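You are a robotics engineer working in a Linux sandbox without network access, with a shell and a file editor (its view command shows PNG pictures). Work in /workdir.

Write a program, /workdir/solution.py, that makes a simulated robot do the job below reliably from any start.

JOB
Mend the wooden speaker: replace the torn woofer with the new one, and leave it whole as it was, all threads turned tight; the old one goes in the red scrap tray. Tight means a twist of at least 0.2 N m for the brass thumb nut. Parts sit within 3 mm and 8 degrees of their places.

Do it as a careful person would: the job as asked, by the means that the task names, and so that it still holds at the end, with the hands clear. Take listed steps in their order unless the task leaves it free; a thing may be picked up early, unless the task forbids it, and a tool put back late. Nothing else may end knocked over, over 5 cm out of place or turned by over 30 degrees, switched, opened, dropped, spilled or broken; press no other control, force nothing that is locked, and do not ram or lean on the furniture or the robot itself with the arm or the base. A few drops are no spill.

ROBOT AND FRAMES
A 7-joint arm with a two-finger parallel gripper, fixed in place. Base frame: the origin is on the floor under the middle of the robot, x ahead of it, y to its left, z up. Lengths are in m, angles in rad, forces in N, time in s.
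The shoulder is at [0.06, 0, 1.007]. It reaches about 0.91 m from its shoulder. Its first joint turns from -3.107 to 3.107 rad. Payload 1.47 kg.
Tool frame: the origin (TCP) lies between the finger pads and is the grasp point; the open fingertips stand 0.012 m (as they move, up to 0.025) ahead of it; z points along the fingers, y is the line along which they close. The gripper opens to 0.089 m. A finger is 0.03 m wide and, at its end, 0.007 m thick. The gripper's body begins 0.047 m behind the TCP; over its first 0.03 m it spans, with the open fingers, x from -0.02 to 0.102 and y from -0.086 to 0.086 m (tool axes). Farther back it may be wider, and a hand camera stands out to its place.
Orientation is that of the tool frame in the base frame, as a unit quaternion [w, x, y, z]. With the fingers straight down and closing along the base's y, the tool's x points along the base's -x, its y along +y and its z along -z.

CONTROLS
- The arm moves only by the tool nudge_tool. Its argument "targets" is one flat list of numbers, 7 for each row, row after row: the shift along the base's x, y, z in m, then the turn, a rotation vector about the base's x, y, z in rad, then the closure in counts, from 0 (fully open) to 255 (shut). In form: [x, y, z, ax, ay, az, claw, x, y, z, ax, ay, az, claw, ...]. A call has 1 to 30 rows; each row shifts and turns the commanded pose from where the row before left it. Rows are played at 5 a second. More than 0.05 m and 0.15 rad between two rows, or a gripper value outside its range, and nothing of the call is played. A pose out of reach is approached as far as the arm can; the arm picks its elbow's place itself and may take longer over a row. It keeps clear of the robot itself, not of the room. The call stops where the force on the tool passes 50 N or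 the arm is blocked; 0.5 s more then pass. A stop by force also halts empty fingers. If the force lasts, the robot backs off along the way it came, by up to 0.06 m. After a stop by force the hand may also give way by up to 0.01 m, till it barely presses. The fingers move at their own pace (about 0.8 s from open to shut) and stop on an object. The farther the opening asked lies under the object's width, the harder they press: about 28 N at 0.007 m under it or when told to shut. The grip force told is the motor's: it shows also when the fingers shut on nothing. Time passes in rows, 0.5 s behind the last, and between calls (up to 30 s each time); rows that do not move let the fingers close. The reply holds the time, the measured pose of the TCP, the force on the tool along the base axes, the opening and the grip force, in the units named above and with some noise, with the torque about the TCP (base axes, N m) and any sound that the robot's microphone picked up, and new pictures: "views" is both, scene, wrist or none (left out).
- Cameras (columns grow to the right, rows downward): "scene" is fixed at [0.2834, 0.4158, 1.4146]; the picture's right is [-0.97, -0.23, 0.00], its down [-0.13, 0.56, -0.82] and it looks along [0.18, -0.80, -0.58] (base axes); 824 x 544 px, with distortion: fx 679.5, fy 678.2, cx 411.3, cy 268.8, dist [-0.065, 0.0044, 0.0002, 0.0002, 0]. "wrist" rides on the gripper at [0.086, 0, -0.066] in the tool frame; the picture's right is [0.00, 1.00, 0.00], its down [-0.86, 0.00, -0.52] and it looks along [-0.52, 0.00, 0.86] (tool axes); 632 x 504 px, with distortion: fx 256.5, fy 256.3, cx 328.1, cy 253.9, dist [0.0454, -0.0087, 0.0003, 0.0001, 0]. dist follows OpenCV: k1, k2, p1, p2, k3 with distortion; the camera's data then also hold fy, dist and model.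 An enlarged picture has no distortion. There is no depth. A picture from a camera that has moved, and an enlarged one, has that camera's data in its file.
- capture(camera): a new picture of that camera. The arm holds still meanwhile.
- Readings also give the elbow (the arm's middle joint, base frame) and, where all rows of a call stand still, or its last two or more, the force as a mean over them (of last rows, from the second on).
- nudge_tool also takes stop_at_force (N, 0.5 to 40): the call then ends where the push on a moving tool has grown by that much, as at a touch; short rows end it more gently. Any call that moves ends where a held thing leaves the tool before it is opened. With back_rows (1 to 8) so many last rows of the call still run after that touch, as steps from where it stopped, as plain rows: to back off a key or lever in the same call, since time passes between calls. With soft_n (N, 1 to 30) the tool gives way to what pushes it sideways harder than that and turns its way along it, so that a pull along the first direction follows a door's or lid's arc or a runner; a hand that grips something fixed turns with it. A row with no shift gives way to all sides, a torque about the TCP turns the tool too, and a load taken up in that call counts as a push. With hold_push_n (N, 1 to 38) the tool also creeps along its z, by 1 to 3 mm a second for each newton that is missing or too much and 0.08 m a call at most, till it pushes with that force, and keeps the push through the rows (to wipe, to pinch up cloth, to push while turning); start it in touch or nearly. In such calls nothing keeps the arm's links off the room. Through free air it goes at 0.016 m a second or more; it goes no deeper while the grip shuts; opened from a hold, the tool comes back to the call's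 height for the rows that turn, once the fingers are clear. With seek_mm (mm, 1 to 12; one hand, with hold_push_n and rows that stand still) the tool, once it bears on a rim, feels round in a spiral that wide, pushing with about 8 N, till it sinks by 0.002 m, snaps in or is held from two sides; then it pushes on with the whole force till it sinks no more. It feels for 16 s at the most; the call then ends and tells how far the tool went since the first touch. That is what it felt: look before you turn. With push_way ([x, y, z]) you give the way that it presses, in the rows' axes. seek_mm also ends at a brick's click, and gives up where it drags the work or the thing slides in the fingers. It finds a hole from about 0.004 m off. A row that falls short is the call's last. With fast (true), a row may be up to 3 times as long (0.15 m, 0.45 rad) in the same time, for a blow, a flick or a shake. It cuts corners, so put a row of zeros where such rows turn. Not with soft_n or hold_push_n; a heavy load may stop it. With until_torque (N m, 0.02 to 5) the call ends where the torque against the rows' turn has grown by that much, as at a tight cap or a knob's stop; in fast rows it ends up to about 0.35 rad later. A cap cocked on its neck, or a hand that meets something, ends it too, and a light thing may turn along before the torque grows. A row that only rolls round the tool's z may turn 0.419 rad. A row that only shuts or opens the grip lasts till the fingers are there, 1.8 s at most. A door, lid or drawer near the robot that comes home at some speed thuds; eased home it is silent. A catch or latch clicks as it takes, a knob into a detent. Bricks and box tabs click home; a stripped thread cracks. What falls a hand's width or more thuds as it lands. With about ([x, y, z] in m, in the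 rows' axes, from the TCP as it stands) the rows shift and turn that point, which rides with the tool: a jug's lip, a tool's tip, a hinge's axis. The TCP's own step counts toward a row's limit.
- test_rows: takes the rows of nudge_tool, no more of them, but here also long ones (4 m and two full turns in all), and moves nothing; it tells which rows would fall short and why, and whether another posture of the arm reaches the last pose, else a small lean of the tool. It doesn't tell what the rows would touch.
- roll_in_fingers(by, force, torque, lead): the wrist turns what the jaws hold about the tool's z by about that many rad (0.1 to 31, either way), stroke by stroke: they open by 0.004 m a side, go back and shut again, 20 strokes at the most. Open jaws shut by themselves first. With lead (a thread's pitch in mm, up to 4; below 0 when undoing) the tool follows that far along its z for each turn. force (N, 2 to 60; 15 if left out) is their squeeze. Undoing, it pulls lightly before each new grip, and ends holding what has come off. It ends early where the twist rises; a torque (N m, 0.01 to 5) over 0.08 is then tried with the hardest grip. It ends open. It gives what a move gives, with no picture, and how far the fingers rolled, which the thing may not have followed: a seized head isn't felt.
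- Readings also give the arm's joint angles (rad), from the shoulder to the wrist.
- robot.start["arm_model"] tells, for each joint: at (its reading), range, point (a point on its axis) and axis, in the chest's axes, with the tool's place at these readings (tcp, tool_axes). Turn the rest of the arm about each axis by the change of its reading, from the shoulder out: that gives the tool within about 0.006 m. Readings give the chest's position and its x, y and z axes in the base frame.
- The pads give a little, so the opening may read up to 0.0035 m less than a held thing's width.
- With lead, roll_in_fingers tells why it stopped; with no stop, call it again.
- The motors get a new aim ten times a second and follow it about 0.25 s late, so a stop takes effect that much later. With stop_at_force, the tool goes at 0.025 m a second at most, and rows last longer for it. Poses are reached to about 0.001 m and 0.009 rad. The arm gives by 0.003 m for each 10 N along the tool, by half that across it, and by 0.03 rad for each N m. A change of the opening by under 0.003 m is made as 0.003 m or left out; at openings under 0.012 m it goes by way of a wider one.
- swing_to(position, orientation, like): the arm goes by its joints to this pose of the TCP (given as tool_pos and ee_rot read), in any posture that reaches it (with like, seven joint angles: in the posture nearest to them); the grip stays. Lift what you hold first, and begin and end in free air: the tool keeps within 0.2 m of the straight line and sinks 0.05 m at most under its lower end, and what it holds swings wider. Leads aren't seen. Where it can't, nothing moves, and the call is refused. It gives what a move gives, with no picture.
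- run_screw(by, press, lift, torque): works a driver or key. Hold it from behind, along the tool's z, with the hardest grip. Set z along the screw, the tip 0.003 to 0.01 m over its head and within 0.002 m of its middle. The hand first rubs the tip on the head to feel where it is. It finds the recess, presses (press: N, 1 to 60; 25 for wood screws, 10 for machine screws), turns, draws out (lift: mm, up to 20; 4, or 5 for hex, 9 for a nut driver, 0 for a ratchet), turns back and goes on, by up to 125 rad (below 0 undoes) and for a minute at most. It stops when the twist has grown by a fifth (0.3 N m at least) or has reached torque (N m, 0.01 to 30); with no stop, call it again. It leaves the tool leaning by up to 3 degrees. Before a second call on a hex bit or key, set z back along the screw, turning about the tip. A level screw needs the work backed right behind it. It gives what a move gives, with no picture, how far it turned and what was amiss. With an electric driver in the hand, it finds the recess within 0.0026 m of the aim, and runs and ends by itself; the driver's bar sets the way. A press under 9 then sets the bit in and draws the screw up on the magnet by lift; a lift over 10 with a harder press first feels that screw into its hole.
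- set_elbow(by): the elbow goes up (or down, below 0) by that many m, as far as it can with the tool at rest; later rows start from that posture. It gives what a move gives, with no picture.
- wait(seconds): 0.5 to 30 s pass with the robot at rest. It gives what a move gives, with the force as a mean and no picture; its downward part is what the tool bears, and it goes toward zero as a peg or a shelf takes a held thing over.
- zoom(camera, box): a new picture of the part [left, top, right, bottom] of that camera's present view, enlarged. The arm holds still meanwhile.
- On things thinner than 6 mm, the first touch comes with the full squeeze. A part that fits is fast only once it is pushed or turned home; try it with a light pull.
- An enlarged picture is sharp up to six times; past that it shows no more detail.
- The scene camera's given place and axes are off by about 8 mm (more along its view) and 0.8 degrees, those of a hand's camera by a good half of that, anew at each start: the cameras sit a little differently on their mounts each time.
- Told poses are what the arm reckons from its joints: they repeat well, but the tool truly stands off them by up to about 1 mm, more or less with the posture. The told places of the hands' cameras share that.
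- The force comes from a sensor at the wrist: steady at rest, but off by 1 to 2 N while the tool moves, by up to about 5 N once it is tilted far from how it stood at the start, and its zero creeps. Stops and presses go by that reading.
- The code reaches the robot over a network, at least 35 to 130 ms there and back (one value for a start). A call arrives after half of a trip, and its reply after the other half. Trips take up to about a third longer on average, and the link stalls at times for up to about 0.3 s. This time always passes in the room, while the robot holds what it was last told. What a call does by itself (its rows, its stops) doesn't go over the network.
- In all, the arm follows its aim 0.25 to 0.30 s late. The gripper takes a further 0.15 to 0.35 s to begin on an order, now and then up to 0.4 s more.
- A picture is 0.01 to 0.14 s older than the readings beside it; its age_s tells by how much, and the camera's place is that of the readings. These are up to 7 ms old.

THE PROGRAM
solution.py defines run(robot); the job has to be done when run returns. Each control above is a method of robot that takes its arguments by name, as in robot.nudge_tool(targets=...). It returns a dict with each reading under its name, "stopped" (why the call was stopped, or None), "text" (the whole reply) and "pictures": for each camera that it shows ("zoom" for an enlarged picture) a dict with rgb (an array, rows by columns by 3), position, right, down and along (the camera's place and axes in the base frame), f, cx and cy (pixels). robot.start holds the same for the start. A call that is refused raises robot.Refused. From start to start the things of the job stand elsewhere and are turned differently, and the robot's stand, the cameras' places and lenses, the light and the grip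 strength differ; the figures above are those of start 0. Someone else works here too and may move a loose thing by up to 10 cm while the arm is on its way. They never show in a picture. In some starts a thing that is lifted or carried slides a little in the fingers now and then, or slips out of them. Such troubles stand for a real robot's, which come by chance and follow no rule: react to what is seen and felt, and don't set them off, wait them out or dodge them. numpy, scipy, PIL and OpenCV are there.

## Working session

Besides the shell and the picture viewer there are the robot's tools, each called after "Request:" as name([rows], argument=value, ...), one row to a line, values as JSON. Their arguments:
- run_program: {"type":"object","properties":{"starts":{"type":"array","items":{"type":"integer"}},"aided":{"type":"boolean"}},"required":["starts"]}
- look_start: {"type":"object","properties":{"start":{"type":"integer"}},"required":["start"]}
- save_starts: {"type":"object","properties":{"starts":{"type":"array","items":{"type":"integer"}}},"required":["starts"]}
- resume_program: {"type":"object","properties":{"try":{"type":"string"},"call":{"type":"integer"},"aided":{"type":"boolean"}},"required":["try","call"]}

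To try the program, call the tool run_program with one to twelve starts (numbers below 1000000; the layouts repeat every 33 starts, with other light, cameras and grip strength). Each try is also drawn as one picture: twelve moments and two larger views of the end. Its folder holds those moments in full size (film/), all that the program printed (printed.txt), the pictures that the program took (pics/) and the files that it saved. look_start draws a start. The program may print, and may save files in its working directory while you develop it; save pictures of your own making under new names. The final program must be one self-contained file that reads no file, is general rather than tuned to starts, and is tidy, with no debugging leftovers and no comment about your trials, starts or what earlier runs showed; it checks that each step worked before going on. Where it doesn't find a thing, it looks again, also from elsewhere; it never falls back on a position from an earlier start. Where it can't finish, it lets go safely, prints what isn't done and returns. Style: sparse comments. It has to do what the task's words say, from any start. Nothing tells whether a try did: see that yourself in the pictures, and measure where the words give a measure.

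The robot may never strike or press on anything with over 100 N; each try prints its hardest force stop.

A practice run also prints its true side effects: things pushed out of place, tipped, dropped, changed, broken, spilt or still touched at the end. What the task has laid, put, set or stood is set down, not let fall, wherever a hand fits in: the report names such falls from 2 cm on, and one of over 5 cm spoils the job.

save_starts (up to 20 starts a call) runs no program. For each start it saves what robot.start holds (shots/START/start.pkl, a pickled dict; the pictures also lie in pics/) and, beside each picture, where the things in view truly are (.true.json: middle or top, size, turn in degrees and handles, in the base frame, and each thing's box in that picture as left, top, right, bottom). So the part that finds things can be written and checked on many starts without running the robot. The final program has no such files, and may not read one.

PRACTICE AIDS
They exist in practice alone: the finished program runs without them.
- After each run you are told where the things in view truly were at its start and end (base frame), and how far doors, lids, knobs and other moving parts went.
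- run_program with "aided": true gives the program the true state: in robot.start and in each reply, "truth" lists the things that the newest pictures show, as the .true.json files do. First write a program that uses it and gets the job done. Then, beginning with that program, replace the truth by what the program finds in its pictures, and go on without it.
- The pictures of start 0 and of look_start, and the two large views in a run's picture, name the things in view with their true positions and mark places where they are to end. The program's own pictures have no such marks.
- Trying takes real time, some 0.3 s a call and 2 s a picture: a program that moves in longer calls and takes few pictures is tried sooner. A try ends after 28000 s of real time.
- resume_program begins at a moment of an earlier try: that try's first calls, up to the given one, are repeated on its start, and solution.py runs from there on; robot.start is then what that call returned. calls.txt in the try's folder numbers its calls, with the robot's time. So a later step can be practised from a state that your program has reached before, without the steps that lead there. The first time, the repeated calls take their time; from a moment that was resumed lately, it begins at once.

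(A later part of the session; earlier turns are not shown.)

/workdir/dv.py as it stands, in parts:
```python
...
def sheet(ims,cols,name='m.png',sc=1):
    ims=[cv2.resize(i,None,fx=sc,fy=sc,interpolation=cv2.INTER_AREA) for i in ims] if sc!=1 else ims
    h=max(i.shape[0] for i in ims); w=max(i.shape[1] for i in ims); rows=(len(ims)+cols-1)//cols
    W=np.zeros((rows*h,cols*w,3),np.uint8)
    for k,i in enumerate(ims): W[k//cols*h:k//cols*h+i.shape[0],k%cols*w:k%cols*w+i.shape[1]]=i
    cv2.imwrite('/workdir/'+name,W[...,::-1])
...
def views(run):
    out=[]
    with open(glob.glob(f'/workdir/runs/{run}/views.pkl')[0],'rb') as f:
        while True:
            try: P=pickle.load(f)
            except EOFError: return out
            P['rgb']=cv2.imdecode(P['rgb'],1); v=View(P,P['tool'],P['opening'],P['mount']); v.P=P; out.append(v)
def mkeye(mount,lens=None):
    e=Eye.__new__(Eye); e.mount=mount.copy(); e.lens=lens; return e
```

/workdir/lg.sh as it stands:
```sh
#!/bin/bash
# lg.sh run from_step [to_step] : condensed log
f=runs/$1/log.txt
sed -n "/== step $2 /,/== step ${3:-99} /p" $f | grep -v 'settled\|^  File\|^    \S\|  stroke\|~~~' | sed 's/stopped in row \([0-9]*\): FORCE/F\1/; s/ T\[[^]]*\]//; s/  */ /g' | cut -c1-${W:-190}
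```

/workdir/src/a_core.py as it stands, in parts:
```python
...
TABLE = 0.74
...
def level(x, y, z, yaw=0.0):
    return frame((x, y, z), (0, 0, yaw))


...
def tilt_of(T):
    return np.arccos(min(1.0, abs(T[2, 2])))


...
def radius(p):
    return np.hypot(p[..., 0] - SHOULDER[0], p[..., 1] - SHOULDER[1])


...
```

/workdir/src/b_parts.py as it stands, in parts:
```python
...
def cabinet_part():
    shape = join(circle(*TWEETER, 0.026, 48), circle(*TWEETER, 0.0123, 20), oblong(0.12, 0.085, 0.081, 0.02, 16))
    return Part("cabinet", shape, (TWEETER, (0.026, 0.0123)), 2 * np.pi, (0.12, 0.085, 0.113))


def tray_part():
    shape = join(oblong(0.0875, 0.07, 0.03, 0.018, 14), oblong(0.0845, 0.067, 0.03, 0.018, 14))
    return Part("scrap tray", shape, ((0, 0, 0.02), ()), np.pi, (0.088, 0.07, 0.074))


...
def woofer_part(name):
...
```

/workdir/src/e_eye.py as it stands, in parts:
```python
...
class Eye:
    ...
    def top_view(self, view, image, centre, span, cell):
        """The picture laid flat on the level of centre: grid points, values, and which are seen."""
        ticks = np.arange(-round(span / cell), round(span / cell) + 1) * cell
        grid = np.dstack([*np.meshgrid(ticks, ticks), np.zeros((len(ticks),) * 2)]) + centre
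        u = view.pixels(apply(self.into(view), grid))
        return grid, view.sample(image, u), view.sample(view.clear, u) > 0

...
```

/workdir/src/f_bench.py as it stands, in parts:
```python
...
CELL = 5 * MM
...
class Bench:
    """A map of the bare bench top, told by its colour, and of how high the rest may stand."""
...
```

```bash
cd /workdir && cat src/g_job.py
```

```text
# ---------------------------------------------------------------- the job

FOUND = 0.42
SEEN = 0.3
ROLL_STEP = 0.415
ROLL_STOP = 2.85
THREAD_TURNS = 6.3
TWIST = 0.32


class Job:
    def __init__(self, robot):
        self.arm = Arm(robot)
        self.eye = Eye(self.arm)
        self.cabinet, self.tray = cabinet_part(), tray_part()
        self.torn, self.woofer = woofer_part("torn woofer"), woofer_part("new woofer")
        self.ring, self.guard = ring_part(), guard_part()
        self.nuts = [nut_part(side) for side in SIDES]
        self.caps = [cap_part("red", -1), cap_part("black", 1)]
        self.fitted = [self.torn, self.ring, *self.nuts, *self.caps, self.guard]
        self.things = [self.cabinet, self.tray, self.woofer, *self.fitted]
        self.bench = None
        self.held = None
        self.hold = None

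    def steps(self):
        # Both nuts go on before either is tightened, or the ring tips up and jams.
        return [(self.survey, self.cabinet),
                *[(self.take_off, part) for part in (self.guard, *self.caps, *self.nuts, self.ring)],
                (self.scrap, self.torn),
                *[(self.put_on, part) for part in (self.woofer, self.ring, *self.nuts)],
                *[(self.tighten, nut) for nut in (self.nuts[1], *self.nuts)],
                *[(self.put_on, part) for part in (*self.caps, self.guard)]]

    def attempt(self, step, part):
        for tries in range(6):
            try:
                if tries:
                    self.recover()
                return step(part)
            except Retry as trouble:
                log('RETRY', trouble, brief(self.arm))  #dbg
                print(f"{trouble}; trying again")
        raise Unfinished("one step went wrong time after time")

    def recover(self):
        self.empty_hand()
        if self.bench:
            self.locate(self.cabinet)

    def empty_hand(self):
        part = self.held
        if self.holding() and part not in self.fitted:
            self.arm.rise(part.mesh + 0.01, 4 * MM, stop_at_force=12)
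            self.lay_aside(part)
        elif part:
            self.let_go()

    def withdraw(self):
        for _ in range(2):
            try:
                self.empty_hand()
            except (Retry, Unfinished):
                pass
        if self.held:
            self.lower(moved_to(self.arm.tool, (*self.arm.tool[:2, 3], TABLE + self.held.grip[2])), 4)
            self.let_go()
        self.arm.rise(max(0.0, TABLE + 0.26 - self.arm.height), 0.04)

    # ------------------------------------------------------------ getting about

    def cruise(self):
        """A height of the TCP at which the hand and what it holds pass over the speaker."""
        tallest = 0.14 if self.guard in self.fitted else self.cabinet.size[2]
        return TABLE + tallest + 0.02 + (self.held.grip[2] if self.held else 0.027)

    def go(self, T):
        if not self.arm.travel(T, self.cruise()):
            raise Retry("the hand was stopped on its way")

    def lower(self, T, force, beyond=5 * MM):
        """Straight down until the hand bears on something; tells how far above T that was."""
        arm, near = self.arm, raised(T, 5 * MM)
        if arm.height < near[2, 3] + MM or arm.move(near, 3 * MM, stop_at_force=force):
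            arm.move(raised(T, -beyond), 1.5 * MM, stop_at_force=force)
        log('lower', force, (arm.tool[:3, 3] - T[:3, 3]) * 1000, brief(arm))  #dbg
        return arm.height - T[2, 3]

    def viewpoint(self, part, yaw):
        place = part.pose[:3, 3]
        if yaw is None:
            yaw = bearing(place)
        T = hand((*place[:2], self.cruise()), yaw) @ frame((0.45 * part.size[0] - 0.055, 0, 0))
        if workable(T, 0):
            return T
        return within_reach(hand(polar(radius(place) - 0.12, bearing(place), self.cruise() + 0.03),
                                 bearing(place), 0.6))

    def look_at(self, part, margin=0.015):
        return self.eye.look(apply(part.pose, part.shape[:, :3]), margin)

    # ------------------------------------------------------------ the cabinet

    def seat(self, part):
        return self.cabinet.pose @ part.seat

    def place_cabinet(self, T):
        self.cabinet.pose = level(*T[:2, 3], TABLE, yaw_of(T))
        for part in self.fitted:
            part.pose = self.seat(part)

    def on_cabinet(self, T):
        return bool(footprint(self.cabinet, self.cabinet.pose, T[:3, 3], 0.01))

    def bore(self):
        filled = self.torn in self.fitted or self.woofer in self.fitted
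        return circle(BORE, 0, 0.0843, 0.04, 60) if filled else circle(BORE, 0, 0.082, 0.0468, 60)

    def speaker(self):
        """The cabinet with what is on it, as one thing to look for."""
        shapes = [self.cabinet.shape]
        if self.ring in self.fitted:
            shapes += [circle(BORE, 0, 0.098, r, 70) for r in self.ring.rings[1]]
        else:
            shapes.append(self.bore())
        if self.guard in self.fitted:
            shapes.append(circle(0, 0, 0.14, 0.011, 36))
        return replace(self.cabinet, shape=join(*shapes))

    def marks(self):
        """The sharp edges by which the cabinet's place is measured."""
        shapes = [circle(*TWEETER, 0.026, 48), circle(*TWEETER, 0.0123, 20), self.bore()]
        shapes += [circle(a * 0.107, b * 0.072, 0.092, 0.0032, 10) for a in SIDES for b in SIDES
                   if self.guard not in self.fitted]
        for nut in self.nuts:
            x, y, z = nut.seat[:3, 3]
            bare = join(rod((x, y, z + 0.002), (x, y, 0.111), 8, 0.003), circle(x, y, 0.113, 0.002, 10))
            shapes.append(placed(nut.seat, nut.shape) if nut in self.fitted else bare)
        return join(*shapes)

    def measure_cabinet(self, view, T):
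        return self.eye.refine([view], self.marks(), T, (MM, MM, 0.3 * MM, 0, 0, 0.01), np.array([1.5, 0.8, 0.6]) * MM)

    # ------------------------------------------------------------ finding

    def sweep(self, bearings, reach=0.43):
        views = []
        for angle in sorted(bearings, reverse=bool(bearing(self.arm.tool[:3, 3]) > np.mean(bearings))):
            if abs(angle) < 2.3:
                self.go(hand(polar(reach, angle, TABLE + 0.34), angle, 0.72))
                views.append(self.eye.look())
        return views

    def search(self, view, part, near, span):
        """A part's best pose and score on the bench, away from the things that it could be taken for."""
        if part is self.tray:
            return self.eye.search_tray(view, part, near, span)
        if part is self.cabinet:
            return self.eye.search(view, self.speaker(), near, span)
        others = [other for other in self.things if other is not part and other.pose is not None
                  and (other is self.cabinet or other.size == part.size)]
        return self.eye.search(view, part, near, span, count=6 if part.repeat else 20, barred=lambda T: any(
            footprint(other, other.pose, T[:3, 3], 0) for other in others))

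    def spot_in(self, views, part, errors=(0,)):
        T, score = best_of(self.search(view, part, polar(0.6, bearing(view.tool[:3, 3]), TABLE + dz), 0.45)
                           for view in views for dz in errors)
        log('spot_in', part.name, pp(T), round(score, 2))  #dbg
        return level(*T[:2, 3], TABLE, yaw_of(T)) if score > FOUND else None

    def survey(self, cabinet):
        arm, scene = self.arm, self.arm.robot.start["pictures"]["scene"]
        eye, way = np.array(scene["position"]), np.array(scene["along"])
        middle, here = bearing(eye + way * (TABLE - eye[2]) / way[2]), bearing(arm.tool[:3, 3])
        arm.rise(max(0.0, TABLE + 0.3 - arm.height))
        arm.swing(hand(polar(0.43, here, TABLE + 0.34), here, 0.72))
        views, missing, measured = [], "the speaker", False
        for offsets, reach in (((-1, -0.5, 0, 0.5, 1), 0.43), ((-1.45, -0.25, 0.75, 1.45), 0.38),
                               ((-2, -0.75, 0.25, 1.25, 2), 0.5)):
            views += self.sweep(middle + np.array(offsets), reach)
            if not measured:
                cabinet.pose = self.spot_in(views, cabinet, np.arange(-2, 3) * 5 * MM)
                measured = cabinet.pose is not None and self.calibrate()
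            if not measured:
                continue
            for view in views:
                view.mask(self.eye.mount)
            self.tray.pose, self.woofer.pose = self.spot_in(views, self.tray), self.spot_in(views, self.woofer)
            if self.tray.pose is None or self.woofer.pose is None:
                missing = "the scrap tray" if self.tray.pose is None else "the new woofer"
                continue
            self.bench = Bench(self.eye, views, self.tray, [cabinet, self.tray, self.woofer])
            if any(self.plan_spots(margin) for margin in (MARGINS[:1] if len(views) <= 5 else MARGINS)):
                return
            missing = "room to lay the parts aside"
        raise Unfinished(missing + " was not found")

    def calibrate(self):
        speaker, sightings = self.speaker(), []
        for k, roll in enumerate((-0.8, -2.3, 2.3, 0.8)):
            place = speaker.pose[:3, 3]
            T = hand((*place[:2], TABLE + 0.215), bearing(place) - roll) @ frame((0, 0.035 * (-1) ** k, 0))
            self.go(within_reach(T))
            self.arm.rest()
            view = self.look_at(speaker, 0.02)
            T, score = best_of(self.eye.search(view, speaker, place + (0, 0, dz), 0.13)
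                               for dz in np.arange(-4, 5) * 4 * MM)
            log('calib view', pp(T), round(score, 2), self.arm.joints)  #dbg
            if score > FOUND:
                T = self.eye.refine([view], speaker.shape, T, [5 * MM] * 3 + [0.01] * 3, np.array([3, 2, 1]) * MM)
                speaker.pose = level(*T[:2, 3], TABLE, yaw_of(T))
                sightings = [(v, P) for v, P in sightings if gap(P, T) < 0.04] + [(view, T)]
        if len(sightings) < 3:
            return False
        shape = join(self.marks(), placed(self.guard.seat, self.guard.shape),
                     *[circle(BORE, 0, 0.098, r, 70) for r in self.ring.rings[1]])
        self.place_cabinet(self.eye.calibrate(shape, sightings))
        for view, _ in sightings:  #dbg
            log('residual', diff(self.cabinet.pose, self.measure_cabinet(view, self.cabinet.pose)))  #dbg
        return True

    def locate(self, part, yaw=None):
        """Looks closely at a thing that stands on the bench, and hunts for it if it has gone."""
        for misses in range(8):
            self.go(self.viewpoint(part, yaw))
            self.arm.rest()
            view, old = self.look_at(part, 0.02), part.pose
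            T, score = self.search(view, part, (*old[:2, 3], TABLE), 0.025)
            log('locate', part.name, pp(T), round(score, 2), diff(old, T), truth(part, T))  #dbg
            if score < FOUND:
                self.hunt(part, misses)
            elif part is self.cabinet:
                T = self.measure_cabinet(view, level(*T[:2, 3], TABLE, yaw_of(T)))
                log('   cabinet', diff(old, T))  #dbg
                if apart(part, old, T) < MM:
                    return
                self.place_cabinet(T)
                if misses > 2 and gap(old, T) < 0.003:
                    return
            else:
                T = level(*T[:2, 3], TABLE, yaw_of(T))
                part.pose = min(part.alike(T), key=lambda P: abs(wrap(yaw_of(P) - yaw_of(old))))
                if gap(old, T) < 0.012:
                    return
        raise Unfinished(f"the {part.name} was not found")

    def hunt(self, part, round_):
        """Searches the bench round the place where a thing was last seen, from several sides."""
        place = part.pose[:3, 3]
        for out, side in ((0, 0), (0, 0.14), (0, -0.14), (-0.14, 0), (0.14, 0))[round_ % 3:]:
            r, angle = radius(place) + out, bearing(place) + side / radius(place)
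            self.go(within_reach(hand(polar(max(r - 0.14, 0.32), angle, TABLE + 0.2 + part.size[0]), angle, 0.45)))
            self.arm.rest()
            T, score = self.search(self.eye.look(), part, polar(r, angle, TABLE), 0.17)
            log('hunt', part.name, pp(T), round(score, 2), truth(part, T))  #dbg
            if score > FOUND:
                part.pose = level(*T[:2, 3], TABLE, yaw_of(T))
                if part is self.cabinet:
                    self.place_cabinet(T)
                return
        raise Unfinished(f"the {part.name} was not found")

    # ------------------------------------------------------------ room for the parts

    def find_spot(self, part, grip, margins=MARGINS):
        taken = [(other, T) for other in self.things if other is not part
                 for T in (other.pose, other.spot) if T is not None]
        for margin in margins:
            spot = self.bench.find_spot(part, grip, self.seat(part) @ grip, taken, margin)
            if spot is not None:
                return spot
        return None

    def plan_spots(self, margin):
        """Sets room aside for each part that will have to stand on the bench."""
        parts = [self.guard, self.ring, self.woofer, *self.nuts, *self.caps]
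        for part in parts:
            part.spot = None
        for part in parts:
            grip = self.choose_grip(part)[0] if part is self.woofer else self.seat_grip(part)
            if part is not self.woofer or grip is not None and tilt_of(grip) > 0.01:
                part.spot = self.find_spot(part, grip, [margin])
                log('spot', part.name, pp(part.spot), margin)  #dbg
                if part.spot is None:
                    return False
        return True

    def lay_aside(self, part):
        spot = self.find_spot(part, inv(self.hold))
        if spot is None:
            raise Unfinished(f"there is no room to put the {part.name} down")
        try:
            self.set_down(spot)
        except Retry:
            if self.holding():
                self.bench.bar(part, spot)
            raise
        part.spot = None

    # ------------------------------------------------------------ gripping

    def seat_grip(self, part):
        for grip in part.grips():
            if workable(self.seat(part) @ grip, part.mesh + 0.02):
                return grip
        raise Unfinished(f"the place of the {part.name} is out of reach")

    def choose_grip(self, part, goals=(), lift=0.03):
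        """A grip, the pose to take the part in and the goal for it, with the most room for the hand."""
        seated = self.on_cabinet(part.pose)
        options, least = [], None
        for rank, grip in enumerate(part.grips()):
            if least is not None and tilt_of(grip) > least + 0.01:
                break
            for goal in [T for T in goals if workable(T @ grip, lift)] if goals else [None]:
                for pose in [part.pose] if seated else part.alike(part.pose):
                    if workable(pose @ grip, 0.03 + part.mesh * seated):
                        least = tilt_of(grip)
                        ends = [T @ grip for T in (pose, goal) if T is not None]
                        cost = 0.1 * rank + 0.05 * abs(roll_of(ends[0]) - roll_of(ends[-1]))
                        cost += 2000 * sum(self.bench.crowding(T, part) for T in ends)
                        options.append((cost, grip, pose, goal))
        return min(options, key=lambda option: option[0])[1:] if options else (None, None, None)

    def holding(self):
        return self.held is not None and -0.005 < self.arm.opening - self.held.width < 0.004

    def grasp(self, part, grip):
        arm = self.arm
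        arm.set_claw(part.opening)
        self.go(raised(part.pose @ grip, 0.03))
        arm.settle(raised(part.pose @ grip, 0.03), 0.8 * MM)
        view = self.look_at(part)
        T, score = self.eye.track(view, part, part.pose, (5 * MM, 5 * MM, 0.3 * MM, 0, 0, 0.05 * bool(part.repeat)))
        log('last look', part.name, diff(part.pose, T), round(score, 2), truth(part, T))  #dbg
        if score < SEEN or gap(T, part.pose) > 4 * MM:
            raise Retry(f"the {part.name} is not where it was")
        if not self.on_cabinet(T):
            part.pose = moved_to(T, (*T[:2, 3], part.pose[2, 3]))
        tool = part.pose @ grip
        arm.settle(raised(tool, 0.03), 0.8 * MM)
        if not arm.move(tool, 4 * MM, stop_at_force=5):
            arm.rise(0.02, 0.01)
            raise Retry(f"the fingers met something over the {part.name}")
        arm.settle(tool, 0.6 * MM)
        arm.grip(0)
        self.held, self.hold = part, inv(arm.tool) @ part.pose
        log('grasp', part.name, diff(tool, arm.tool), round(tilt_of(grip), 2), brief(arm))  #dbg
        if not self.holding():
            raise Retry(f"the fingers missed the {part.name}")
        if part not in self.fitted:
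            self.hold = frame((0, -apply(self.hold, part.grip)[1], 0)) @ self.hold

    def lift(self, height):
        arm, part = self.arm, self.held
        freed = arm.rise(0.012, 2 * MM) and self.holding()
        log('lift', brief(arm))  #dbg
        if freed and part in self.fitted:
            self.fitted.remove(part)
        if not (freed and arm.rise(max(height - 0.012, 0.005), 6 * MM) and self.holding()):
            raise Retry(f"the {part.name} did not come along")

    def check_hold(self):
        """Measures how the part sits in the fingers; tells by how much that has changed."""
        arm, part = self.arm, self.held
        if not self.holding():
            raise Retry(f"the {part.name} has slipped out of the fingers")
        old = part.pose = arm.tool @ self.hold
        view = self.look_at(part)
        sizes = (8 * MM, MM, 8 * MM, 0.03, 0.2, 0.1) if part.repeat else (6 * MM, 0.5 * MM, 6 * MM, 0, 0.15, 0)
        T, score = self.eye.track(view, part, old, sizes, arm.tool @ frame((0, 0, 0.015)))
        change = apart(part, old, T)
        log('hold', part.name, diff(old, T), round(score, 2), round(self.eye.score(view, part, old), 2), truth(part, T))  #dbg
        if score < SEEN or not part.repeat and change < 1.5 * MM:
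            return 0.0
        self.hold = inv(view.tool) @ T
        return change

    def let_go(self):
        arm, part = self.arm, self.held
        if part not in self.fitted:
            T = arm.tool @ self.hold
            part.pose = level(*T[:2, 3], TABLE, yaw_of(T))
        arm.grip(part.opening)
        self.held = None
        arm.rise(0.03, 0.01)

    def set_down(self, goal):
        part = self.held
        self.go(raised(goal, 0.04) @ inv(self.hold))
        if self.check_hold() > 1.5 * MM:
            self.arm.settle(raised(goal, 0.04) @ inv(self.hold), MM)
        short = self.lower(goal @ inv(self.hold), 3.5)
        if not self.holding() or not -4 * MM < short < 6 * MM:
            raise Retry(f"the {part.name} did not come down where it should")
        self.let_go()
        part.pose = goal

    # ------------------------------------------------------------ threads

    def spin(self, nut, way, turns, **options):
        """Turns the gripped nut stroke by stroke, following its thread; way 1 undoes."""
        arm, angle = self.arm, 2 * np.pi * turns
        floor = self.seat(nut)[2, 3] + nut.grip[2] - MM
        while angle > ROLL_STEP:
            if ROLL_STOP + way * arm.joints[6] < min(angle, 2.0):
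                arm.set_claw(nut.opening)
                count = int((ROLL_STOP - way * arm.joints[6]) / ROLL_STEP)
                arm.play([np.zeros(6)] * 3 + [(0, 0, 0, 0, 0, -way * ROLL_STEP)] * count)
                arm.grip(0)
            if not self.holding():
                raise Retry("the fingers lost a thumb nut")
            before = arm.joints[6]
            climb = way * ROLL_STEP * PITCH / (2 * np.pi) * (way > 0 or arm.height > floor)
            count = int(min(ROLL_STOP + way * before, angle) / ROLL_STEP)
            arm.play([(0, 0, climb, 0, 0, way * ROLL_STEP)] * count, **options)
            log('   stroke', count, arm.tool[:3, 3] * 1000, brief(arm))  #dbg
            turned = way * (before - arm.joints[6])
            if arm.stopped or turned < 0.1:
                return
            angle -= turned

    def on_thread(self):
        """Tries the gripped nut with a light pull."""
        arm, bottom = self.arm, self.arm.tool
        fast = not arm.rise(4 * MM, MM, stop_at_force=4)
        log('pull', fast, diff(bottom, arm.tool), brief(arm))  #dbg
        if fast:
            arm.move(bottom)
        return fast

    def unscrew(self, nut):
        for turns in (THREAD_TURNS + 0.7, 1.5, 1.5, 3):
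            self.spin(nut, 1, turns)
            if not self.on_thread():
                return
        raise Retry("a thumb nut does not come off")

    def run_down(self, nut):
        """Starts the nut on its thread and leaves it a turn short of the ring."""
        arm = self.arm
        axis = self.seat(nut)[:3, 3]
        if np.linalg.norm(arm.tool[:2, 3] - axis[:2]) > 1.3 * MM or tilt_of(arm.tool) > 0.03:
            arm.grip(nut.opening)
            arm.settle(hand(axis + (0, 0, THREAD_TURNS * PITCH + nut.grip[2]), heading(arm.tool)))
            arm.grip(0)
        self.spin(nut, -1, THREAD_TURNS - 1, until_torque=0.15)
        if not self.on_thread():
            raise Retry("a thumb nut did not take its thread")

    def tighten(self, nut):
        arm = self.arm
        if nut not in self.fitted:
            self.put_on(nut)
        self.grasp(nut, self.seat_grip(nut))
        for _ in range(3):
            arm.read(arm.robot.roll_in_fingers(by=12, lead=PITCH / MM, force=30, torque=TWIST))
            log('tighten', arm.tool[:3, 3] * 1000, brief(arm))  #dbg
            if "torque asked" in arm.stopped:
                self.let_go()
                return self.inspect(nut, self.seat(nut))
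            arm.settle(hand(self.seat(nut)[:3, 3] + nut.grip, heading(arm.tool)))
            arm.grip(0)
            if not self.on_thread():
                self.fitted.remove(nut)
                break
        raise Retry("a thumb nut does not come tight")

    # ------------------------------------------------------------ taking apart

    def pull_out(self, part, grip):
        self.grasp(part, grip)
        if part in self.nuts:
            self.unscrew(part)
        self.lift(part.mesh + 0.01)

    def take_off(self, part):
        if part not in self.fitted:
            return self.locate(part)
        self.locate(self.cabinet, heading(part.pose @ self.seat_grip(part)))
        self.pull_out(part, self.seat_grip(part))
        self.lay_aside(part)

    def scrap(self, part):
        tray = self.tray
        self.locate(tray)
        goals = [T @ level(-0.0165, 0, 0.004) for T in tray.alike(tray.pose)]
        self.locate(self.cabinet if part in self.fitted else part)
        grip, _, goal = self.choose_grip(part, goals, 0.04)
        if grip is None:
            raise Unfinished("the scrap tray is out of reach")
        self.pull_out(part, grip)
        self.set_down(goal)
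        self.inspect(part, goal)

    # ------------------------------------------------------------ putting together

    def fetch(self, part):
        """Takes a part in a grip that suits its place; one that is too far for that is brought nearer first."""
        for _ in range(3):
            grip, pose, _ = self.choose_grip(part, [self.seat(part)], part.mesh + 0.02)
            self.locate(part, None if grip is None else heading(pose @ grip))
            grip, pose, _ = self.choose_grip(part, [self.seat(part)], part.mesh + 0.02)
            suits = grip is not None and tilt_of(grip) < tilt_of(self.seat_grip(part)) + 0.06
            if not suits:
                grip, pose, _ = self.choose_grip(part)
            if grip is None:
                break
            part.pose = pose
            self.grasp(part, grip)
            self.lift(0.02)
            if suits:
                return
            self.lay_aside(part)
        raise Unfinished(f"the {part.name} is out of reach")

    def hover(self, part, seat):
        """Holds the part just over its posts, studs or sockets, as it truly sits in the fingers."""
        for _ in range(3):
            self.arm.settle(raised(seat, part.mesh + 0.008) @ inv(self.hold), 0.8 * MM)
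            if self.check_hold() < 1.5 * MM:
                break
        self.arm.settle(raised(seat, part.mesh + 0.003) @ inv(self.hold))

    def insert(self, part):
        arm = self.arm
        stop = THREAD_TURNS * PITCH * (part in self.nuts)
        self.go(raised(self.seat(part), part.mesh + 0.01) @ inv(self.hold))
        for shift in [(0, 0, 0)] * 2 + list(circle(0, 0, 0, 1.3 * MM, 5)[:, :3]):
            seat = self.seat(part) @ frame(shift)
            self.hover(part, seat)
            home = raised(seat, stop) @ inv(self.hold)
            short = self.lower(home, 4)
            if part.push and short < part.mesh - 3 * MM:
                short = self.lower(home, part.push, 0.014)
            if not self.holding():
                raise Retry(f"the {part.name} has slipped out of the fingers")
            if short < 2 * MM:
                return
            arm.rise(home[2, 3] - stop + part.mesh + 0.008 - arm.height, 3 * MM)
        raise Retry(f"the {part.name} does not go into its place")

    def inspect(self, part, goal):
        """Looks whether a part that was just let go of is where it should be."""
        part.pose = goal
        view = self.look_at(part)
        sizes = (3 * MM, 3 * MM, 8 * MM, 0.08, 0.08, 0.05) if part.repeat else (0.3 * MM, 0.3 * MM, 0.012, 0, 0, 0)
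        T, score = self.eye.track(view, part, goal, sizes)
        log('inspect', part.name, diff(goal, T), round(score, 2), round(apart(part, goal, T) * 1000, 1), truth(part, T))  #dbg

    def put_on(self, part):
        self.fetch(part)
        self.insert(part)
        if part in self.nuts:
            self.run_down(part)
        self.fitted.append(part)
        self.let_go()
        self.inspect(part, self.seat(part))


def run(robot):
    job = Job(robot)
    steps = job.steps()
    try:
        while steps:
            job.attempt(*steps[0])
            steps.pop(0)
    except (Unfinished, robot.Refused) as trouble:
        print(f"Stopped: {trouble}. Not done:",
              ", ".join(f"{step.__name__.replace('_', ' ')} the {part.name}" for step, part in steps))
    job.withdraw()
```

```bash
cd /workdir && ls runs | tail -12; ./lg.sh 019_start0 15
```

```text
017_start0
017_start1
017_start16
017_start8
018_start0
018_start24
018_start31
018_start8
019_start0
019_start24
019_start31
019_start8
 396 798 == step 15 put_on red cap
 400 803 locate red cap (0.3603 -0.5753 0.7400 y0.0 t0.0) 0.73 [0.34 0.34 -0.04 mm | 0.0 0.0 90.0 deg] true-est [-1.34 -0.66 -0.96] yaw -90.0 tilt 0
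 403 811 last look red cap [0.11 0.06 -0.00 mm | 0.0 0.0 0.0 deg] 0.56 true-est [-1.4 -0.55 -1. ] yaw 0.0 tilt 0
 408 817 grasp red cap [-0.15 -0.10 0.10 mm | -0.2 0.0 0.0 deg] 0.0 w0.0160 F[-0.4 0.5 -0.1] j7 0.34 
 409 819 lift w0.0160 F[-0.7 0.3 -0.2] j7 0.35 
 414 825 hold red cap [-0.30 -0.07 -0.49 mm | 0.0 0.7 -0.0 deg] 0.66 0.26 true-est [-0.23 -1.49 0.59] yaw 0.5 tilt 0
 418 830 lower 4 [ 0.37 -0.08 1.3 ] w0.0160 F[-0.6 0.1 1.1] j7 0.44 F6
 419 833 ! nudge_tool stopped in row 10: the force on the tool changed by as much as was asked; the commanded pose now lies on the row's line, as far along as the tool got heard: snap
 419 833 lower 20 [0.07 0.42 0.1 ] w0.0160 F[-0.7 0. 1.1] j7 0.44 heard: snap | F10
 422 835 inspect red cap [-0.00 -0.04 -0.05 mm | 0.0 0.0 0.0 deg] 0.56 0.1 true-est [-0.49 -0.33 0.05] yaw 0.5 tilt 0
 422 835 == step 16 put_on black cap
 425 840 locate black cap (0.5003 -0.4456 0.7398 y0.0 t0.0) 0.67 [0.65 0.21 -0.22 mm | 0.0 0.0 80.0 deg] true-est [-0.32 -0.4 -0.78] yaw -80.0 tilt 0
 428 848 last look black cap [-0.28 0.34 0.00 mm | -0.0 0.0 -0.0 deg] 0.52 true-est [-0.66 -0.68 -1. ] yaw 10.0 tilt 0
 430 852 grasp black cap [-0.12 -0.04 0.20 mm | 0.1 0.4 -0.2 deg] 0.0 w0.0156 F[-0.2 0.2 0.5] j7 0.63 
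 431 854 lift w0.0156 F[-0.1 0.3 0.3] j7 0.64 
 436 860 hold black cap [-0.57 -0.01 -0.62 mm | -0.0 0.6 0.0 deg] 0.69 0.33 true-est [-0.89 -0.9 -0.29] yaw 10.7 tilt 0
 442 867 lower 4 [ 0.18 -0.36 1.2 ] w0.0156 F[-0.1 0.7 0.5] j7 0.46 F5
 443 869 ! nudge_tool stopped in row 10: the force on the tool changed by as much as was asked; the commanded pose now lies on the row's line, as far along as the tool got heard: snap
 443 869 lower 20 [0.08 0.14 0.3 ] w0.0156 F[-0.1 0.4 1. ] j7 0.46 heard: snap | F10
 446 872 inspect black cap [-0.01 -0.18 0.16 mm | 0.0 0.0 0.0 deg] 0.47 0.2 true-est [-0.34 -0.25 -0.16] yaw 11.5 tilt 0
 446 872 == step 17 put_on wire guard
 449 878 locate wire guard (0.3908 0.0852 0.7395 y-0.1 t0.0) 0.58 [0.83 0.23 -0.47 mm | 0.0 -0.0 -0.1 deg] true-est [ 0.17 -0.23 -0.03] yaw 0.1 tilt 0
 452 883 last look wire guard [-0.13 -0.17 -0.04 mm | 0.0 0.0 0.0 deg] 0.51 true-est [ 0.29 -0.07 -0.46] yaw 0.1 tilt 0
 454 888 grasp wire guard [0.09 0.27 -0.40 mm | 0.1 -0.1 0.1 deg] 0.0 w0.0296 F[-1.2 -0.3 0.9] j7 0.22 
 455 890 lift w0.0296 F[-0.5 0.4 -1.8] j7 0.22 
 461 899 hold wire guard [-0.33 0.03 0.00 mm | 0.5 0.2 -0.2 deg] 0.5 0.42 true-est [-0.05 -1.63 -0.1 ] yaw 0.7 tilt 0
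 464 903 lower 4 [-0.21 0.12 1.6 ] w0.0296 F[-1. 0.6 -0.7] j7 0.55 F4
 465 906 ! nudge_tool stopped in row 11: the force on the tool changed by as much as was asked; the commanded pose now lies on the row's line, as far along as the tool got heard: snap
 465 906 lower 26 [-0.51 0.12 0. ] w0.0296 F[-3.2 2.9 -0.1] j7 0.55 heard: snap | F11
 468 909 inspect wire guard [-0.43 -0.47 -0.23 mm | 0.1 0.1 -0.1 deg] 0.53 1.0 true-est [ 0.05 -1.11 0.73] yaw 0.6 tilt 0
 468 909 == end
```

```bash
cd /workdir && ./lg.sh 019_start8 4 | head -70; echo; ./lg.sh 019_start24 0
```

```text
 83 158 == step 4 take_off thumb nut
 86 163 locate cabinet (0.6743 0.0435 0.7401 y-41.7 t0.0) 0.71 [-0.20 0.24 0.11 mm | 0.0 -0.0 0.1 deg] true-est [-0.26 -0.49 -0.61] yaw -0.3 tilt 0
 86 163 cabinet [-0.19 0.25 0.10 mm | -0.0 -0.0 0.1 deg]
 89 167 last look thumb nut [-0.35 0.23 -0.01 mm | 0.0 -0.0 0.0 deg] 0.68 true-est [-0.29 -0.02 0.01] yaw -0.2 tilt 0
 91 171 grasp thumb nut [-0.21 0.21 0.50 mm | 0.5 -0.1 -0.2 deg] 0.0 w0.0259 F[0. 0. 0.5] j7 0.81 
 120 251 pull False [-0.30 0.05 -3.20 mm | 0.1 -0.1 -0.2 deg] w0.0259 F[ 0.2 0.1 -0.3] j7 -1.12 
 121 253 lift w0.0259 F[ 0.2 0.1 -0.4] j7 -1.12 
 125 263 hold thumb nut [0.02 -0.01 -1.01 mm | 0.0 -0.9 0.0 deg] 0.81 0.05 true-est [-0.05 -0.21 -0.19] yaw 30.8 tilt 0
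 127 268 lower 3.5 [0.4 0.52 0.9 ] w0.0259 F[0.1 0.2 0.5] j7 1.35 F5
 129 271 == step 5 take_off thumb nut
 132 276 locate cabinet (0.6746 0.0435 0.7400 y-41.7 t0.0) 0.71 [0.11 0.49 0.02 mm | 0.0 -0.0 0.1 deg] true-est [-0.65 0.53 -0.52] yaw -0.3 tilt 0
 132 276 cabinet [0.12 0.51 0.04 mm | 0.0 -0.0 0.0 deg]
 135 279 last look thumb nut [-0.11 0.07 -0.33 mm | 0.0 -0.0 0.0 deg] 0.6 true-est [0.62 0.13 0.33] yaw -0.2 tilt 0
 140 285 grasp thumb nut [0.22 0.12 -0.20 mm | 0.0 0.1 0.1 deg] 0.0 w0.0259 F[0.2 0. 0.2] j7 0.71 
 169 363 pull False [-0.08 -0.02 -4.20 mm | -0.0 0.0 0.1 deg] w0.0259 F[0.4 0. 0. ] j7 -0.09 
 170 364 ! nudge_tool stopped in row 5: the held thing left the tool; the commanded pose is now the measured one
 170 364 lift w0.0000 F[-0.1 -0.1 0.4] j7 -0.08 stopped in row 5: the held thing left the tool; the commanded pose is now the measured one
 170 364 RETRY the thumb nut did not come along w0.0000 F[-0.1 -0.1 0.4] j7 -0.08 stopped in row 5: the held thing left the tool; the commanded pose is now the measured one
 175 370 locate cabinet (0.6740 0.0434 0.7398 y-41.8 t0.0) 0.78 [-0.28 -0.01 -0.17 mm | 0.0 -0.0 -0.0 deg] true-est [-0.02 0.64 -0.33] yaw -0.2 tilt 0
 175 370 cabinet [-0.30 0.03 0.01 mm | 0.0 -0.0 0.0 deg]
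 178 374 locate cabinet (0.6739 0.0436 0.7399 y-41.8 t0.0) 0.72 [-0.49 0.09 -0.12 mm | -0.0 -0.0 -0.0 deg] true-est [ 0.06 0.42 -0.38] yaw -0.2 tilt 0
 178 374 cabinet [-0.51 0.16 0.05 mm | -0.0 -0.0 -0.1 deg]
 182 378 last look thumb nut [-5.61 0.08 0.39 mm | 0.0 -0.0 -0.0 deg] 0.26 true-est [ 3.72 -3.54 5.61] yaw 79.8 tilt 0
 182 378 RETRY the thumb nut is not where it was w0.0381 F[ 0.4 -0.1 0.3] j7 0.72 
 185 382 locate cabinet (0.6741 0.0435 0.7400 y-41.8 t0.0) 0.78 [-0.33 0.19 -0.03 mm | 0.0 -0.0 0.0 deg] true-est [-0.12 0.46 -0.47] yaw -0.2 tilt 0
 185 382 cabinet [-0.35 0.19 0.08 mm | 0.0 -0.0 0.1 deg]
 188 386 locate cabinet (0.6740 0.0436 0.7401 y-41.8 t0.0) 0.72 [-0.42 0.17 0.14 mm | 0.0 -0.0 -0.0 deg] true-est [-0.04 0.41 -0.64] yaw -0.2 tilt 0
 188 386 cabinet [-0.45 0.24 0.24 mm | -0.0 -0.0 -0.1 deg]
 191 389 last look thumb nut [-5.58 0.73 0.34 mm | -0.0 0.0 -0.0 deg] 0.23 true-est [ 3.25 -4. 5.66] yaw 79.8 tilt 0
 191 389 RETRY the thumb nut is not where it was w0.0381 F[ 0.3 -0.1 0.4] j7 0.71 
 194 393 locate cabinet (0.6742 0.0432 0.7400 y-41.9 t0.0) 0.78 [-0.03 0.00 -0.01 mm | 0.0 -0.0 -0.1 deg] true-est [-0.23 0.8 -0.49] yaw -0.1 tilt 0
 194 393 cabinet [-0.03 0.04 0.11 mm | 0.0 -0.0 0.0 deg]
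 197 397 locate cabinet (0.6742 0.0433 0.7398 y-41.7 t0.0) 0.71 [-0.10 0.02 -0.17 mm | 0.0 -0.0 0.1 deg] true-est [-0.18 0.74 -0.33] yaw -0.3 tilt 0
 197 397 cabinet [-0.13 0.04 0.04 mm | -0.0 -0.0 0.1 deg]
 200 400 last look thumb nut [-5.95 0.20 0.35 mm | 0.0 -0.0 -0.0 deg] 0.26 true-est [ 3.89 -3.85 5.65] yaw 79.8 tilt 0
 200 400 RETRY the thumb nut is not where it was w0.0381 F[0.2 0.2 0.4] j7 0.70 
 203 404 locate cabinet (0.6741 0.0436 0.7400 y-41.8 t0.0) 0.78 [-0.38 0.18 -0.03 mm | 0.0 -0.0 0.0 deg] true-est [-0.08 0.43 -0.47] yaw -0.2 tilt 0
 203 404 cabinet [-0.40 0.20 0.08 mm | 0.0 -0.0 0.1 deg]
 206 408 locate cabinet (0.6739 0.0434 0.7400 y-41.8 t0.0) 0.72 [-0.36 -0.06 0.01 mm | 0.0 -0.0 0.0 deg] true-est [ 0.06 0.63 -0.51] yaw -0.2 tilt 0
 206 408 cabinet [-0.37 -0.03 0.15 mm | -0.0 -0.0 0.0 deg]
 210 412 last look thumb nut [-5.24 0.70 0.39 mm | -0.0 0.0 -0.0 deg] 0.24 true-est [ 3.02 -3.75 5.61] yaw 79.8 tilt 0
 210 412 RETRY the thumb nut is not where it was w0.0381 F[0.4 0.1 0.4] j7 0.71 
 213 416 locate cabinet (0.6742 0.0433 0.7401 y-41.8 t0.0) 0.78 [-0.12 0.09 0.06 mm | 0.0 -0.0 -0.0 deg] true-est [-0.21 0.67 -0.56] yaw -0.2 tilt 0
 213 416 cabinet [-0.14 0.11 0.16 mm | 0.0 -0.0 0.1 deg]
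 216 420 locate cabinet (0.6742 0.0439 0.7399 y-41.8 t0.0) 0.71 [-0.46 0.50 -0.11 mm | 0.0 -0.0 -0.0 deg] true-est [-0.24 0.14 -0.39] yaw -0.2 tilt 0
 216 420 cabinet [-0.49 0.57 0.06 mm | -0.0 -0.0 -0.1 deg]
 219 423 last look thumb nut [-5.11 0.33 0.37 mm | -0.0 0.0 -0.0 deg] 0.26 true-est [ 3.17 -3.39 5.63] yaw 79.8 tilt 0
 219 423 RETRY the thumb nut is not where it was w0.0381 F[0.2 0. 0.2] j7 0.69 
 219 423 Traceback (most recent call last):
<run_path>.Unfinished: one step went wrong time after time


 0 0 == step 0 survey cabinet
 14 19 spot_in cabinet (0.5379 0.0838 0.7435 y-91.9 t0.0) 0.69
 17 29 calib view (0.5437 0.0851 0.7456 y-92.0 t0.0) 0.6 [ 0.43 0.15 -0.33 1.9 0.06 1.1 -0.89]
 20 35 calib view (0.5430 0.0911 0.7453 y-92.1 t0.0) 0.57 [ 0.37 0. -0.24 2.08 0.01 1.06 -2.35]
 24 47 calib view (0.5369 0.0904 0.7453 y-92.0 t0.0) 0.63 [ 0.36 -0.01 -0.13 2.08 -0. 1.06 2.35]
 27 53 calib view (0.5374 0.0842 0.7455 y-92.1 t0.0) 0.59 [ 0.39 0.15 -0.17 1.89 0.03 1.1 0.83]
 27 53 calib0 [ -4.75 -4.35 4.29 -6.66 1.2 3.61 540.24 87.76 740. -1609.25] 0.3423920131018221
 27 53 calib1 [ -4.76 -4.7 4.1 -8.39 1.15 3.1 540.17 87.72 740.01 -1608.56]
 27 53 residual [-0.08 0.24 0.01 mm | -0.0 -0.0 -0.0 deg]
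 27 53 residual [0.04 -0.06 0.00 mm | -0.0 -0.0 0.0 deg]
 27 53 residual [0.06 0.22 0.07 mm | -0.0 -0.0 -0.1 deg]
 27 53 residual [0.09 -0.06 0.17 mm | -0.0 -0.0 -0.0 deg]
 27 53 spot_in scrap tray (0.7311 0.0460 0.7399 y94.0 t0.0) 0.66
 27 53 spot_in new woofer (0.6969 -0.1783 0.7389 y-171.2 t0.0) 0.77
 27 53 spot wire guard (0.5300 0.4800 0.7400 y0.0 t0.0) 0.02
 27 53 spot clamp ring none 0.02
 37 75 spot_in scrap tray (0.7311 0.0460 0.7399 y94.0 t0.0) 0.66
 37 75 spot_in new woofer (0.6969 -0.1783 0.7389 y-171.2 t0.0) 0.77
 37 75 spot wire guard (0.5300 0.4800 0.7400 y0.0 t0.0) 0.02
 37 75 spot clamp ring none 0.02
 37 75 spot wire guard (0.5300 0.4700 0.7400 y0.0 t0.0) 0.012
 37 75 spot clamp ring none 0.012
 37 75 spot wire guard (0.5150 0.4900 0.7400 y-60.0 t0.0) 0.006
 37 75 spot clamp ring none 0.006
 47 96 spot_in scrap tray (0.7311 0.0460 0.7399 y94.0 t0.0) 0.66
 47 96 spot_in new woofer (0.6969 -0.1783 0.7389 y-171.2 t0.0) 0.77
 47 96 spot wire guard (0.5550 0.4800 0.7400 y0.0 t0.0) 0.02
 47 96 spot clamp ring none 0.02
 47 96 spot wire guard (0.5450 0.4700 0.7400 y0.0 t0.0) 0.012
 47 96 spot clamp ring none 0.012
 47 96 spot wire guard (0.5400 0.4650 0.7400 y0.0 t0.0) 0.006
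 47 96 spot clamp ring none 0.006
 47 96 Traceback (most recent call last):
<run_path>.Unfinished: room to lay the parts aside was not found
```

```bash
cd /workdir && cat t13.py; cat show.py; ./lg.sh 019_start31 17
```

```text
from dv import *
import sys
F=pickle.load(open('found.pkl','rb'))
ims=[]
for s in map(int,sys.argv[1:]):
    eye,V=survey(s); t0=time.time()
    cab,woof,tray=cabinet_part(),woofer_part('new woofer'),tray_part()
    cab.pose,woof.pose,tray.pose=F[s]['speaker cabinet'],F[s]['woofer'],F[s]['scrap tray']
    B=Bench(eye,V,tray,[cab,woof,tray])
    parts=[guard_part(),ring_part(),woof,nut_part(1),nut_part(-1),cap_part('red',-1),cap_part('black',1)]
    for margin in (.02,.012,.006):
        taken=[(t,t.pose) for t in B.things]; got=[]
        for p in parts:
            src=p.pose if p is woof else cab.pose@p.seat
            G=next(G for G in p.grips() if workable(src@G,.03+(p is not woof)*p.mesh))
            if p is woof and tilt_of(G)<.01: continue
            sp=B.find_spot(p,G,cab.pose@p.seat@G,taken,margin)
            if sp is None: break
            taken.append((p,sp)); got.append((p,sp,G))
        else: break
    print(s,margin,len(got),[round(float(tilt_of(g[2])),2) for g in got],round(time.time()-t0,1))
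    acc=[]
    for v in V:
        g,rgb,seen=eye.top_view(v,v.rgb,np.array([.06,0,TABLE]),.95,CELL); acc.append(np.where(seen[...,None],rgb,np.nan))
    im=np.nan_to_num(np.nanmedian(acc,0)).astype(np.uint8).copy()
    im[B.bare]=im[B.bare]//2+120; im[B.heights>0]//=2
    for p,sp,G in got:
        im[footprint(p,sp,B.grid,0)]=(0,0,255) if p is not woof else (255,0,255)
        m=covers(sp@G,B.grid,*HAND_BODY); im[m&~ndimage.binary_erosion(m)]=(255,0,0)
    c=(cab.pose[:2,3]+tray.pose[:2,3])/2*.8; i,j=int(190+c[1]/CELL),int(190+(c[0]-.06)/CELL); im=np.pad(im,((60,60),(60,60),(0,0)))
    ims.append(im[i+60-105:i+60+105,j+60-105:j+60+105][::-1])
sheet([cv2.resize(i,None,fx=1.3,fy=1.3) for i in ims],7)
from dv import *
import sys
V=views(sys.argv[1]); want=[int(a) for a in sys.argv[3:]]
ims=[]
for c in want:
    v=min(V,key=lambda v:abs(v.P['call']-c)); im=v.rgb.copy(); cv2.putText(im,str(v.P['call']),(5,25),0,.8,(0,255,0),2); ims.append(im)
    print(v.P['call'],[(x['name'],x.get('centre'),x.get('tilt')) for x in v.P['truth'] or [] if x['name'] in('clamp ring','brass thumb nut','woofer')])
sheet(ims,int(sys.argv[2]))
 491 978 == step 17 put_on wire guard
 494 986 locate wire guard (0.2954 0.3453 0.7400 y120.1 t0.0) 0.65 [-0.05 0.49 -0.03 mm | 0.0 0.0 -179.9 deg] true-est [-0.4 0.71 -0.47] yaw 179.9 tilt 0
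 499 993 last look wire guard [-0.14 0.22 -0.00 mm | 0.0 -0.0 -0.0 deg] 0.64 true-est [-0.51 0.48 -0.5 ] yaw -0.0 tilt 0
 504 1000 grasp wire guard [0.26 0.40 -0.10 mm | -0.1 0.2 0.1 deg] 0.0 w0.0296 F[-0.6 -0.8 0.5] j7 2.04 
 505 1002 lift w0.0296 F[ 0.2 0. -1.8] j7 2.04 
 511 1009 hold wire guard [0.12 -0.10 0.17 mm | 0.2 0.0 0.0 deg] 0.54 0.51 true-est [-0.52 0.9 -0.08] yaw 0.3 tilt 0
 515 1015 lower 4 [-0.19 0.02 1.18] w0.0296 F[-0.4 0. 0.5] j7 1.78 F6
 516 1018 lower 26 [0.11 0.32 0.88] w0.0296 F[-5.9 -5.7 20.3] j7 1.78 
 519 1022 inspect wire guard [-0.29 -0.01 1.01 mm | 0.3 -0.1 -0.1 deg] 0.57 1.7 true-est [-0.19 0.82 0.49] yaw 0.4 tilt 0
 519 1022 == end
```

View /workdir/shots/24/pics/000_scene.png

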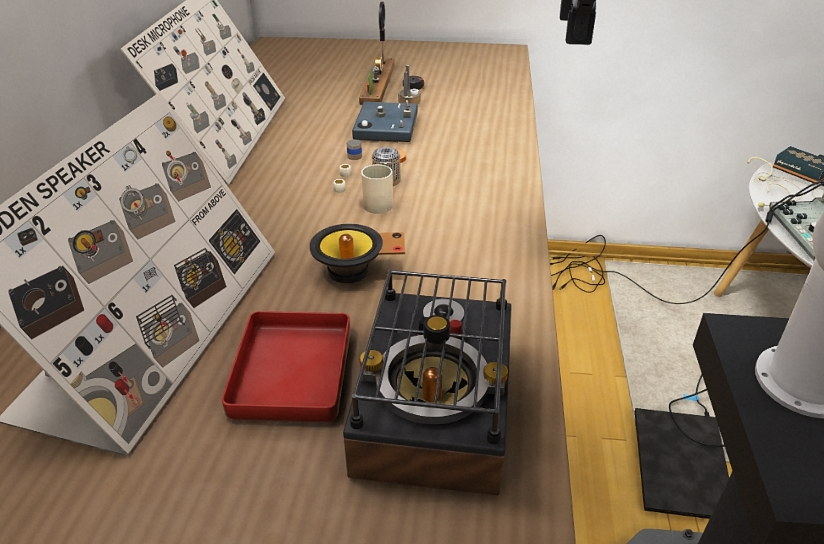

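```bash
cd /workdir && cat > t20.py <<'EOF'
from dv import *
import sys
run=sys.argv[1]
V=views(run); mount=V[-1].P['mount']
sw=[v for v in V if abs(tilt_of(v.tool)-.72)<.1]
print(len(V),len(sw))
eye=mkeye(mount,V[0])
cab,woof,tray=cabinet_part(),woofer_part('new woofer'),tray_part()
cab.pose=level(.5402,.0877,TABLE,-1.6086); tray.pose=level(.7311,.046,TABLE,np.radians(94)); woof.pose=level(.6969,-.1783,TABLE,np.radians(-171.2))
ims=[]
for n in (5,len(sw)):
    B=Bench(eye,sw[:n],tray,[cab,woof,tray])
    acc=[]
    for v in sw[:n]:
        g,rgb,seen=eye.top_view(v,v.rgb,np.array([.06,0,TABLE]),.95,CELL); acc.append(np.where(seen[...,None],rgb,np.nan))
    im=np.nan_to_num(np.nanmedian(acc,0)).astype(np.uint8).copy(); raw=im.copy()
    im[B.bare]=im[B.bare]//2+120; im[B.heights>0]//=2
    im[abs(radius(B.grid)-.69)<.003]=(255,0,0)
    for i in (raw,im): ims.append(cv2.resize(i[40:340,230:380][::-1],None,fx=2.5,fy=2.5))
sheet(ims,4)
EOF
python t20.py 019_start24 2>&1 | tail -3
```

```text
/workdir/t20.py:16: RuntimeWarning: All-NaN slice encountered
  im=np.nan_to_num(np.nanmedian(acc,0)).astype(np.uint8).copy(); raw=im.copy()
17 13
```

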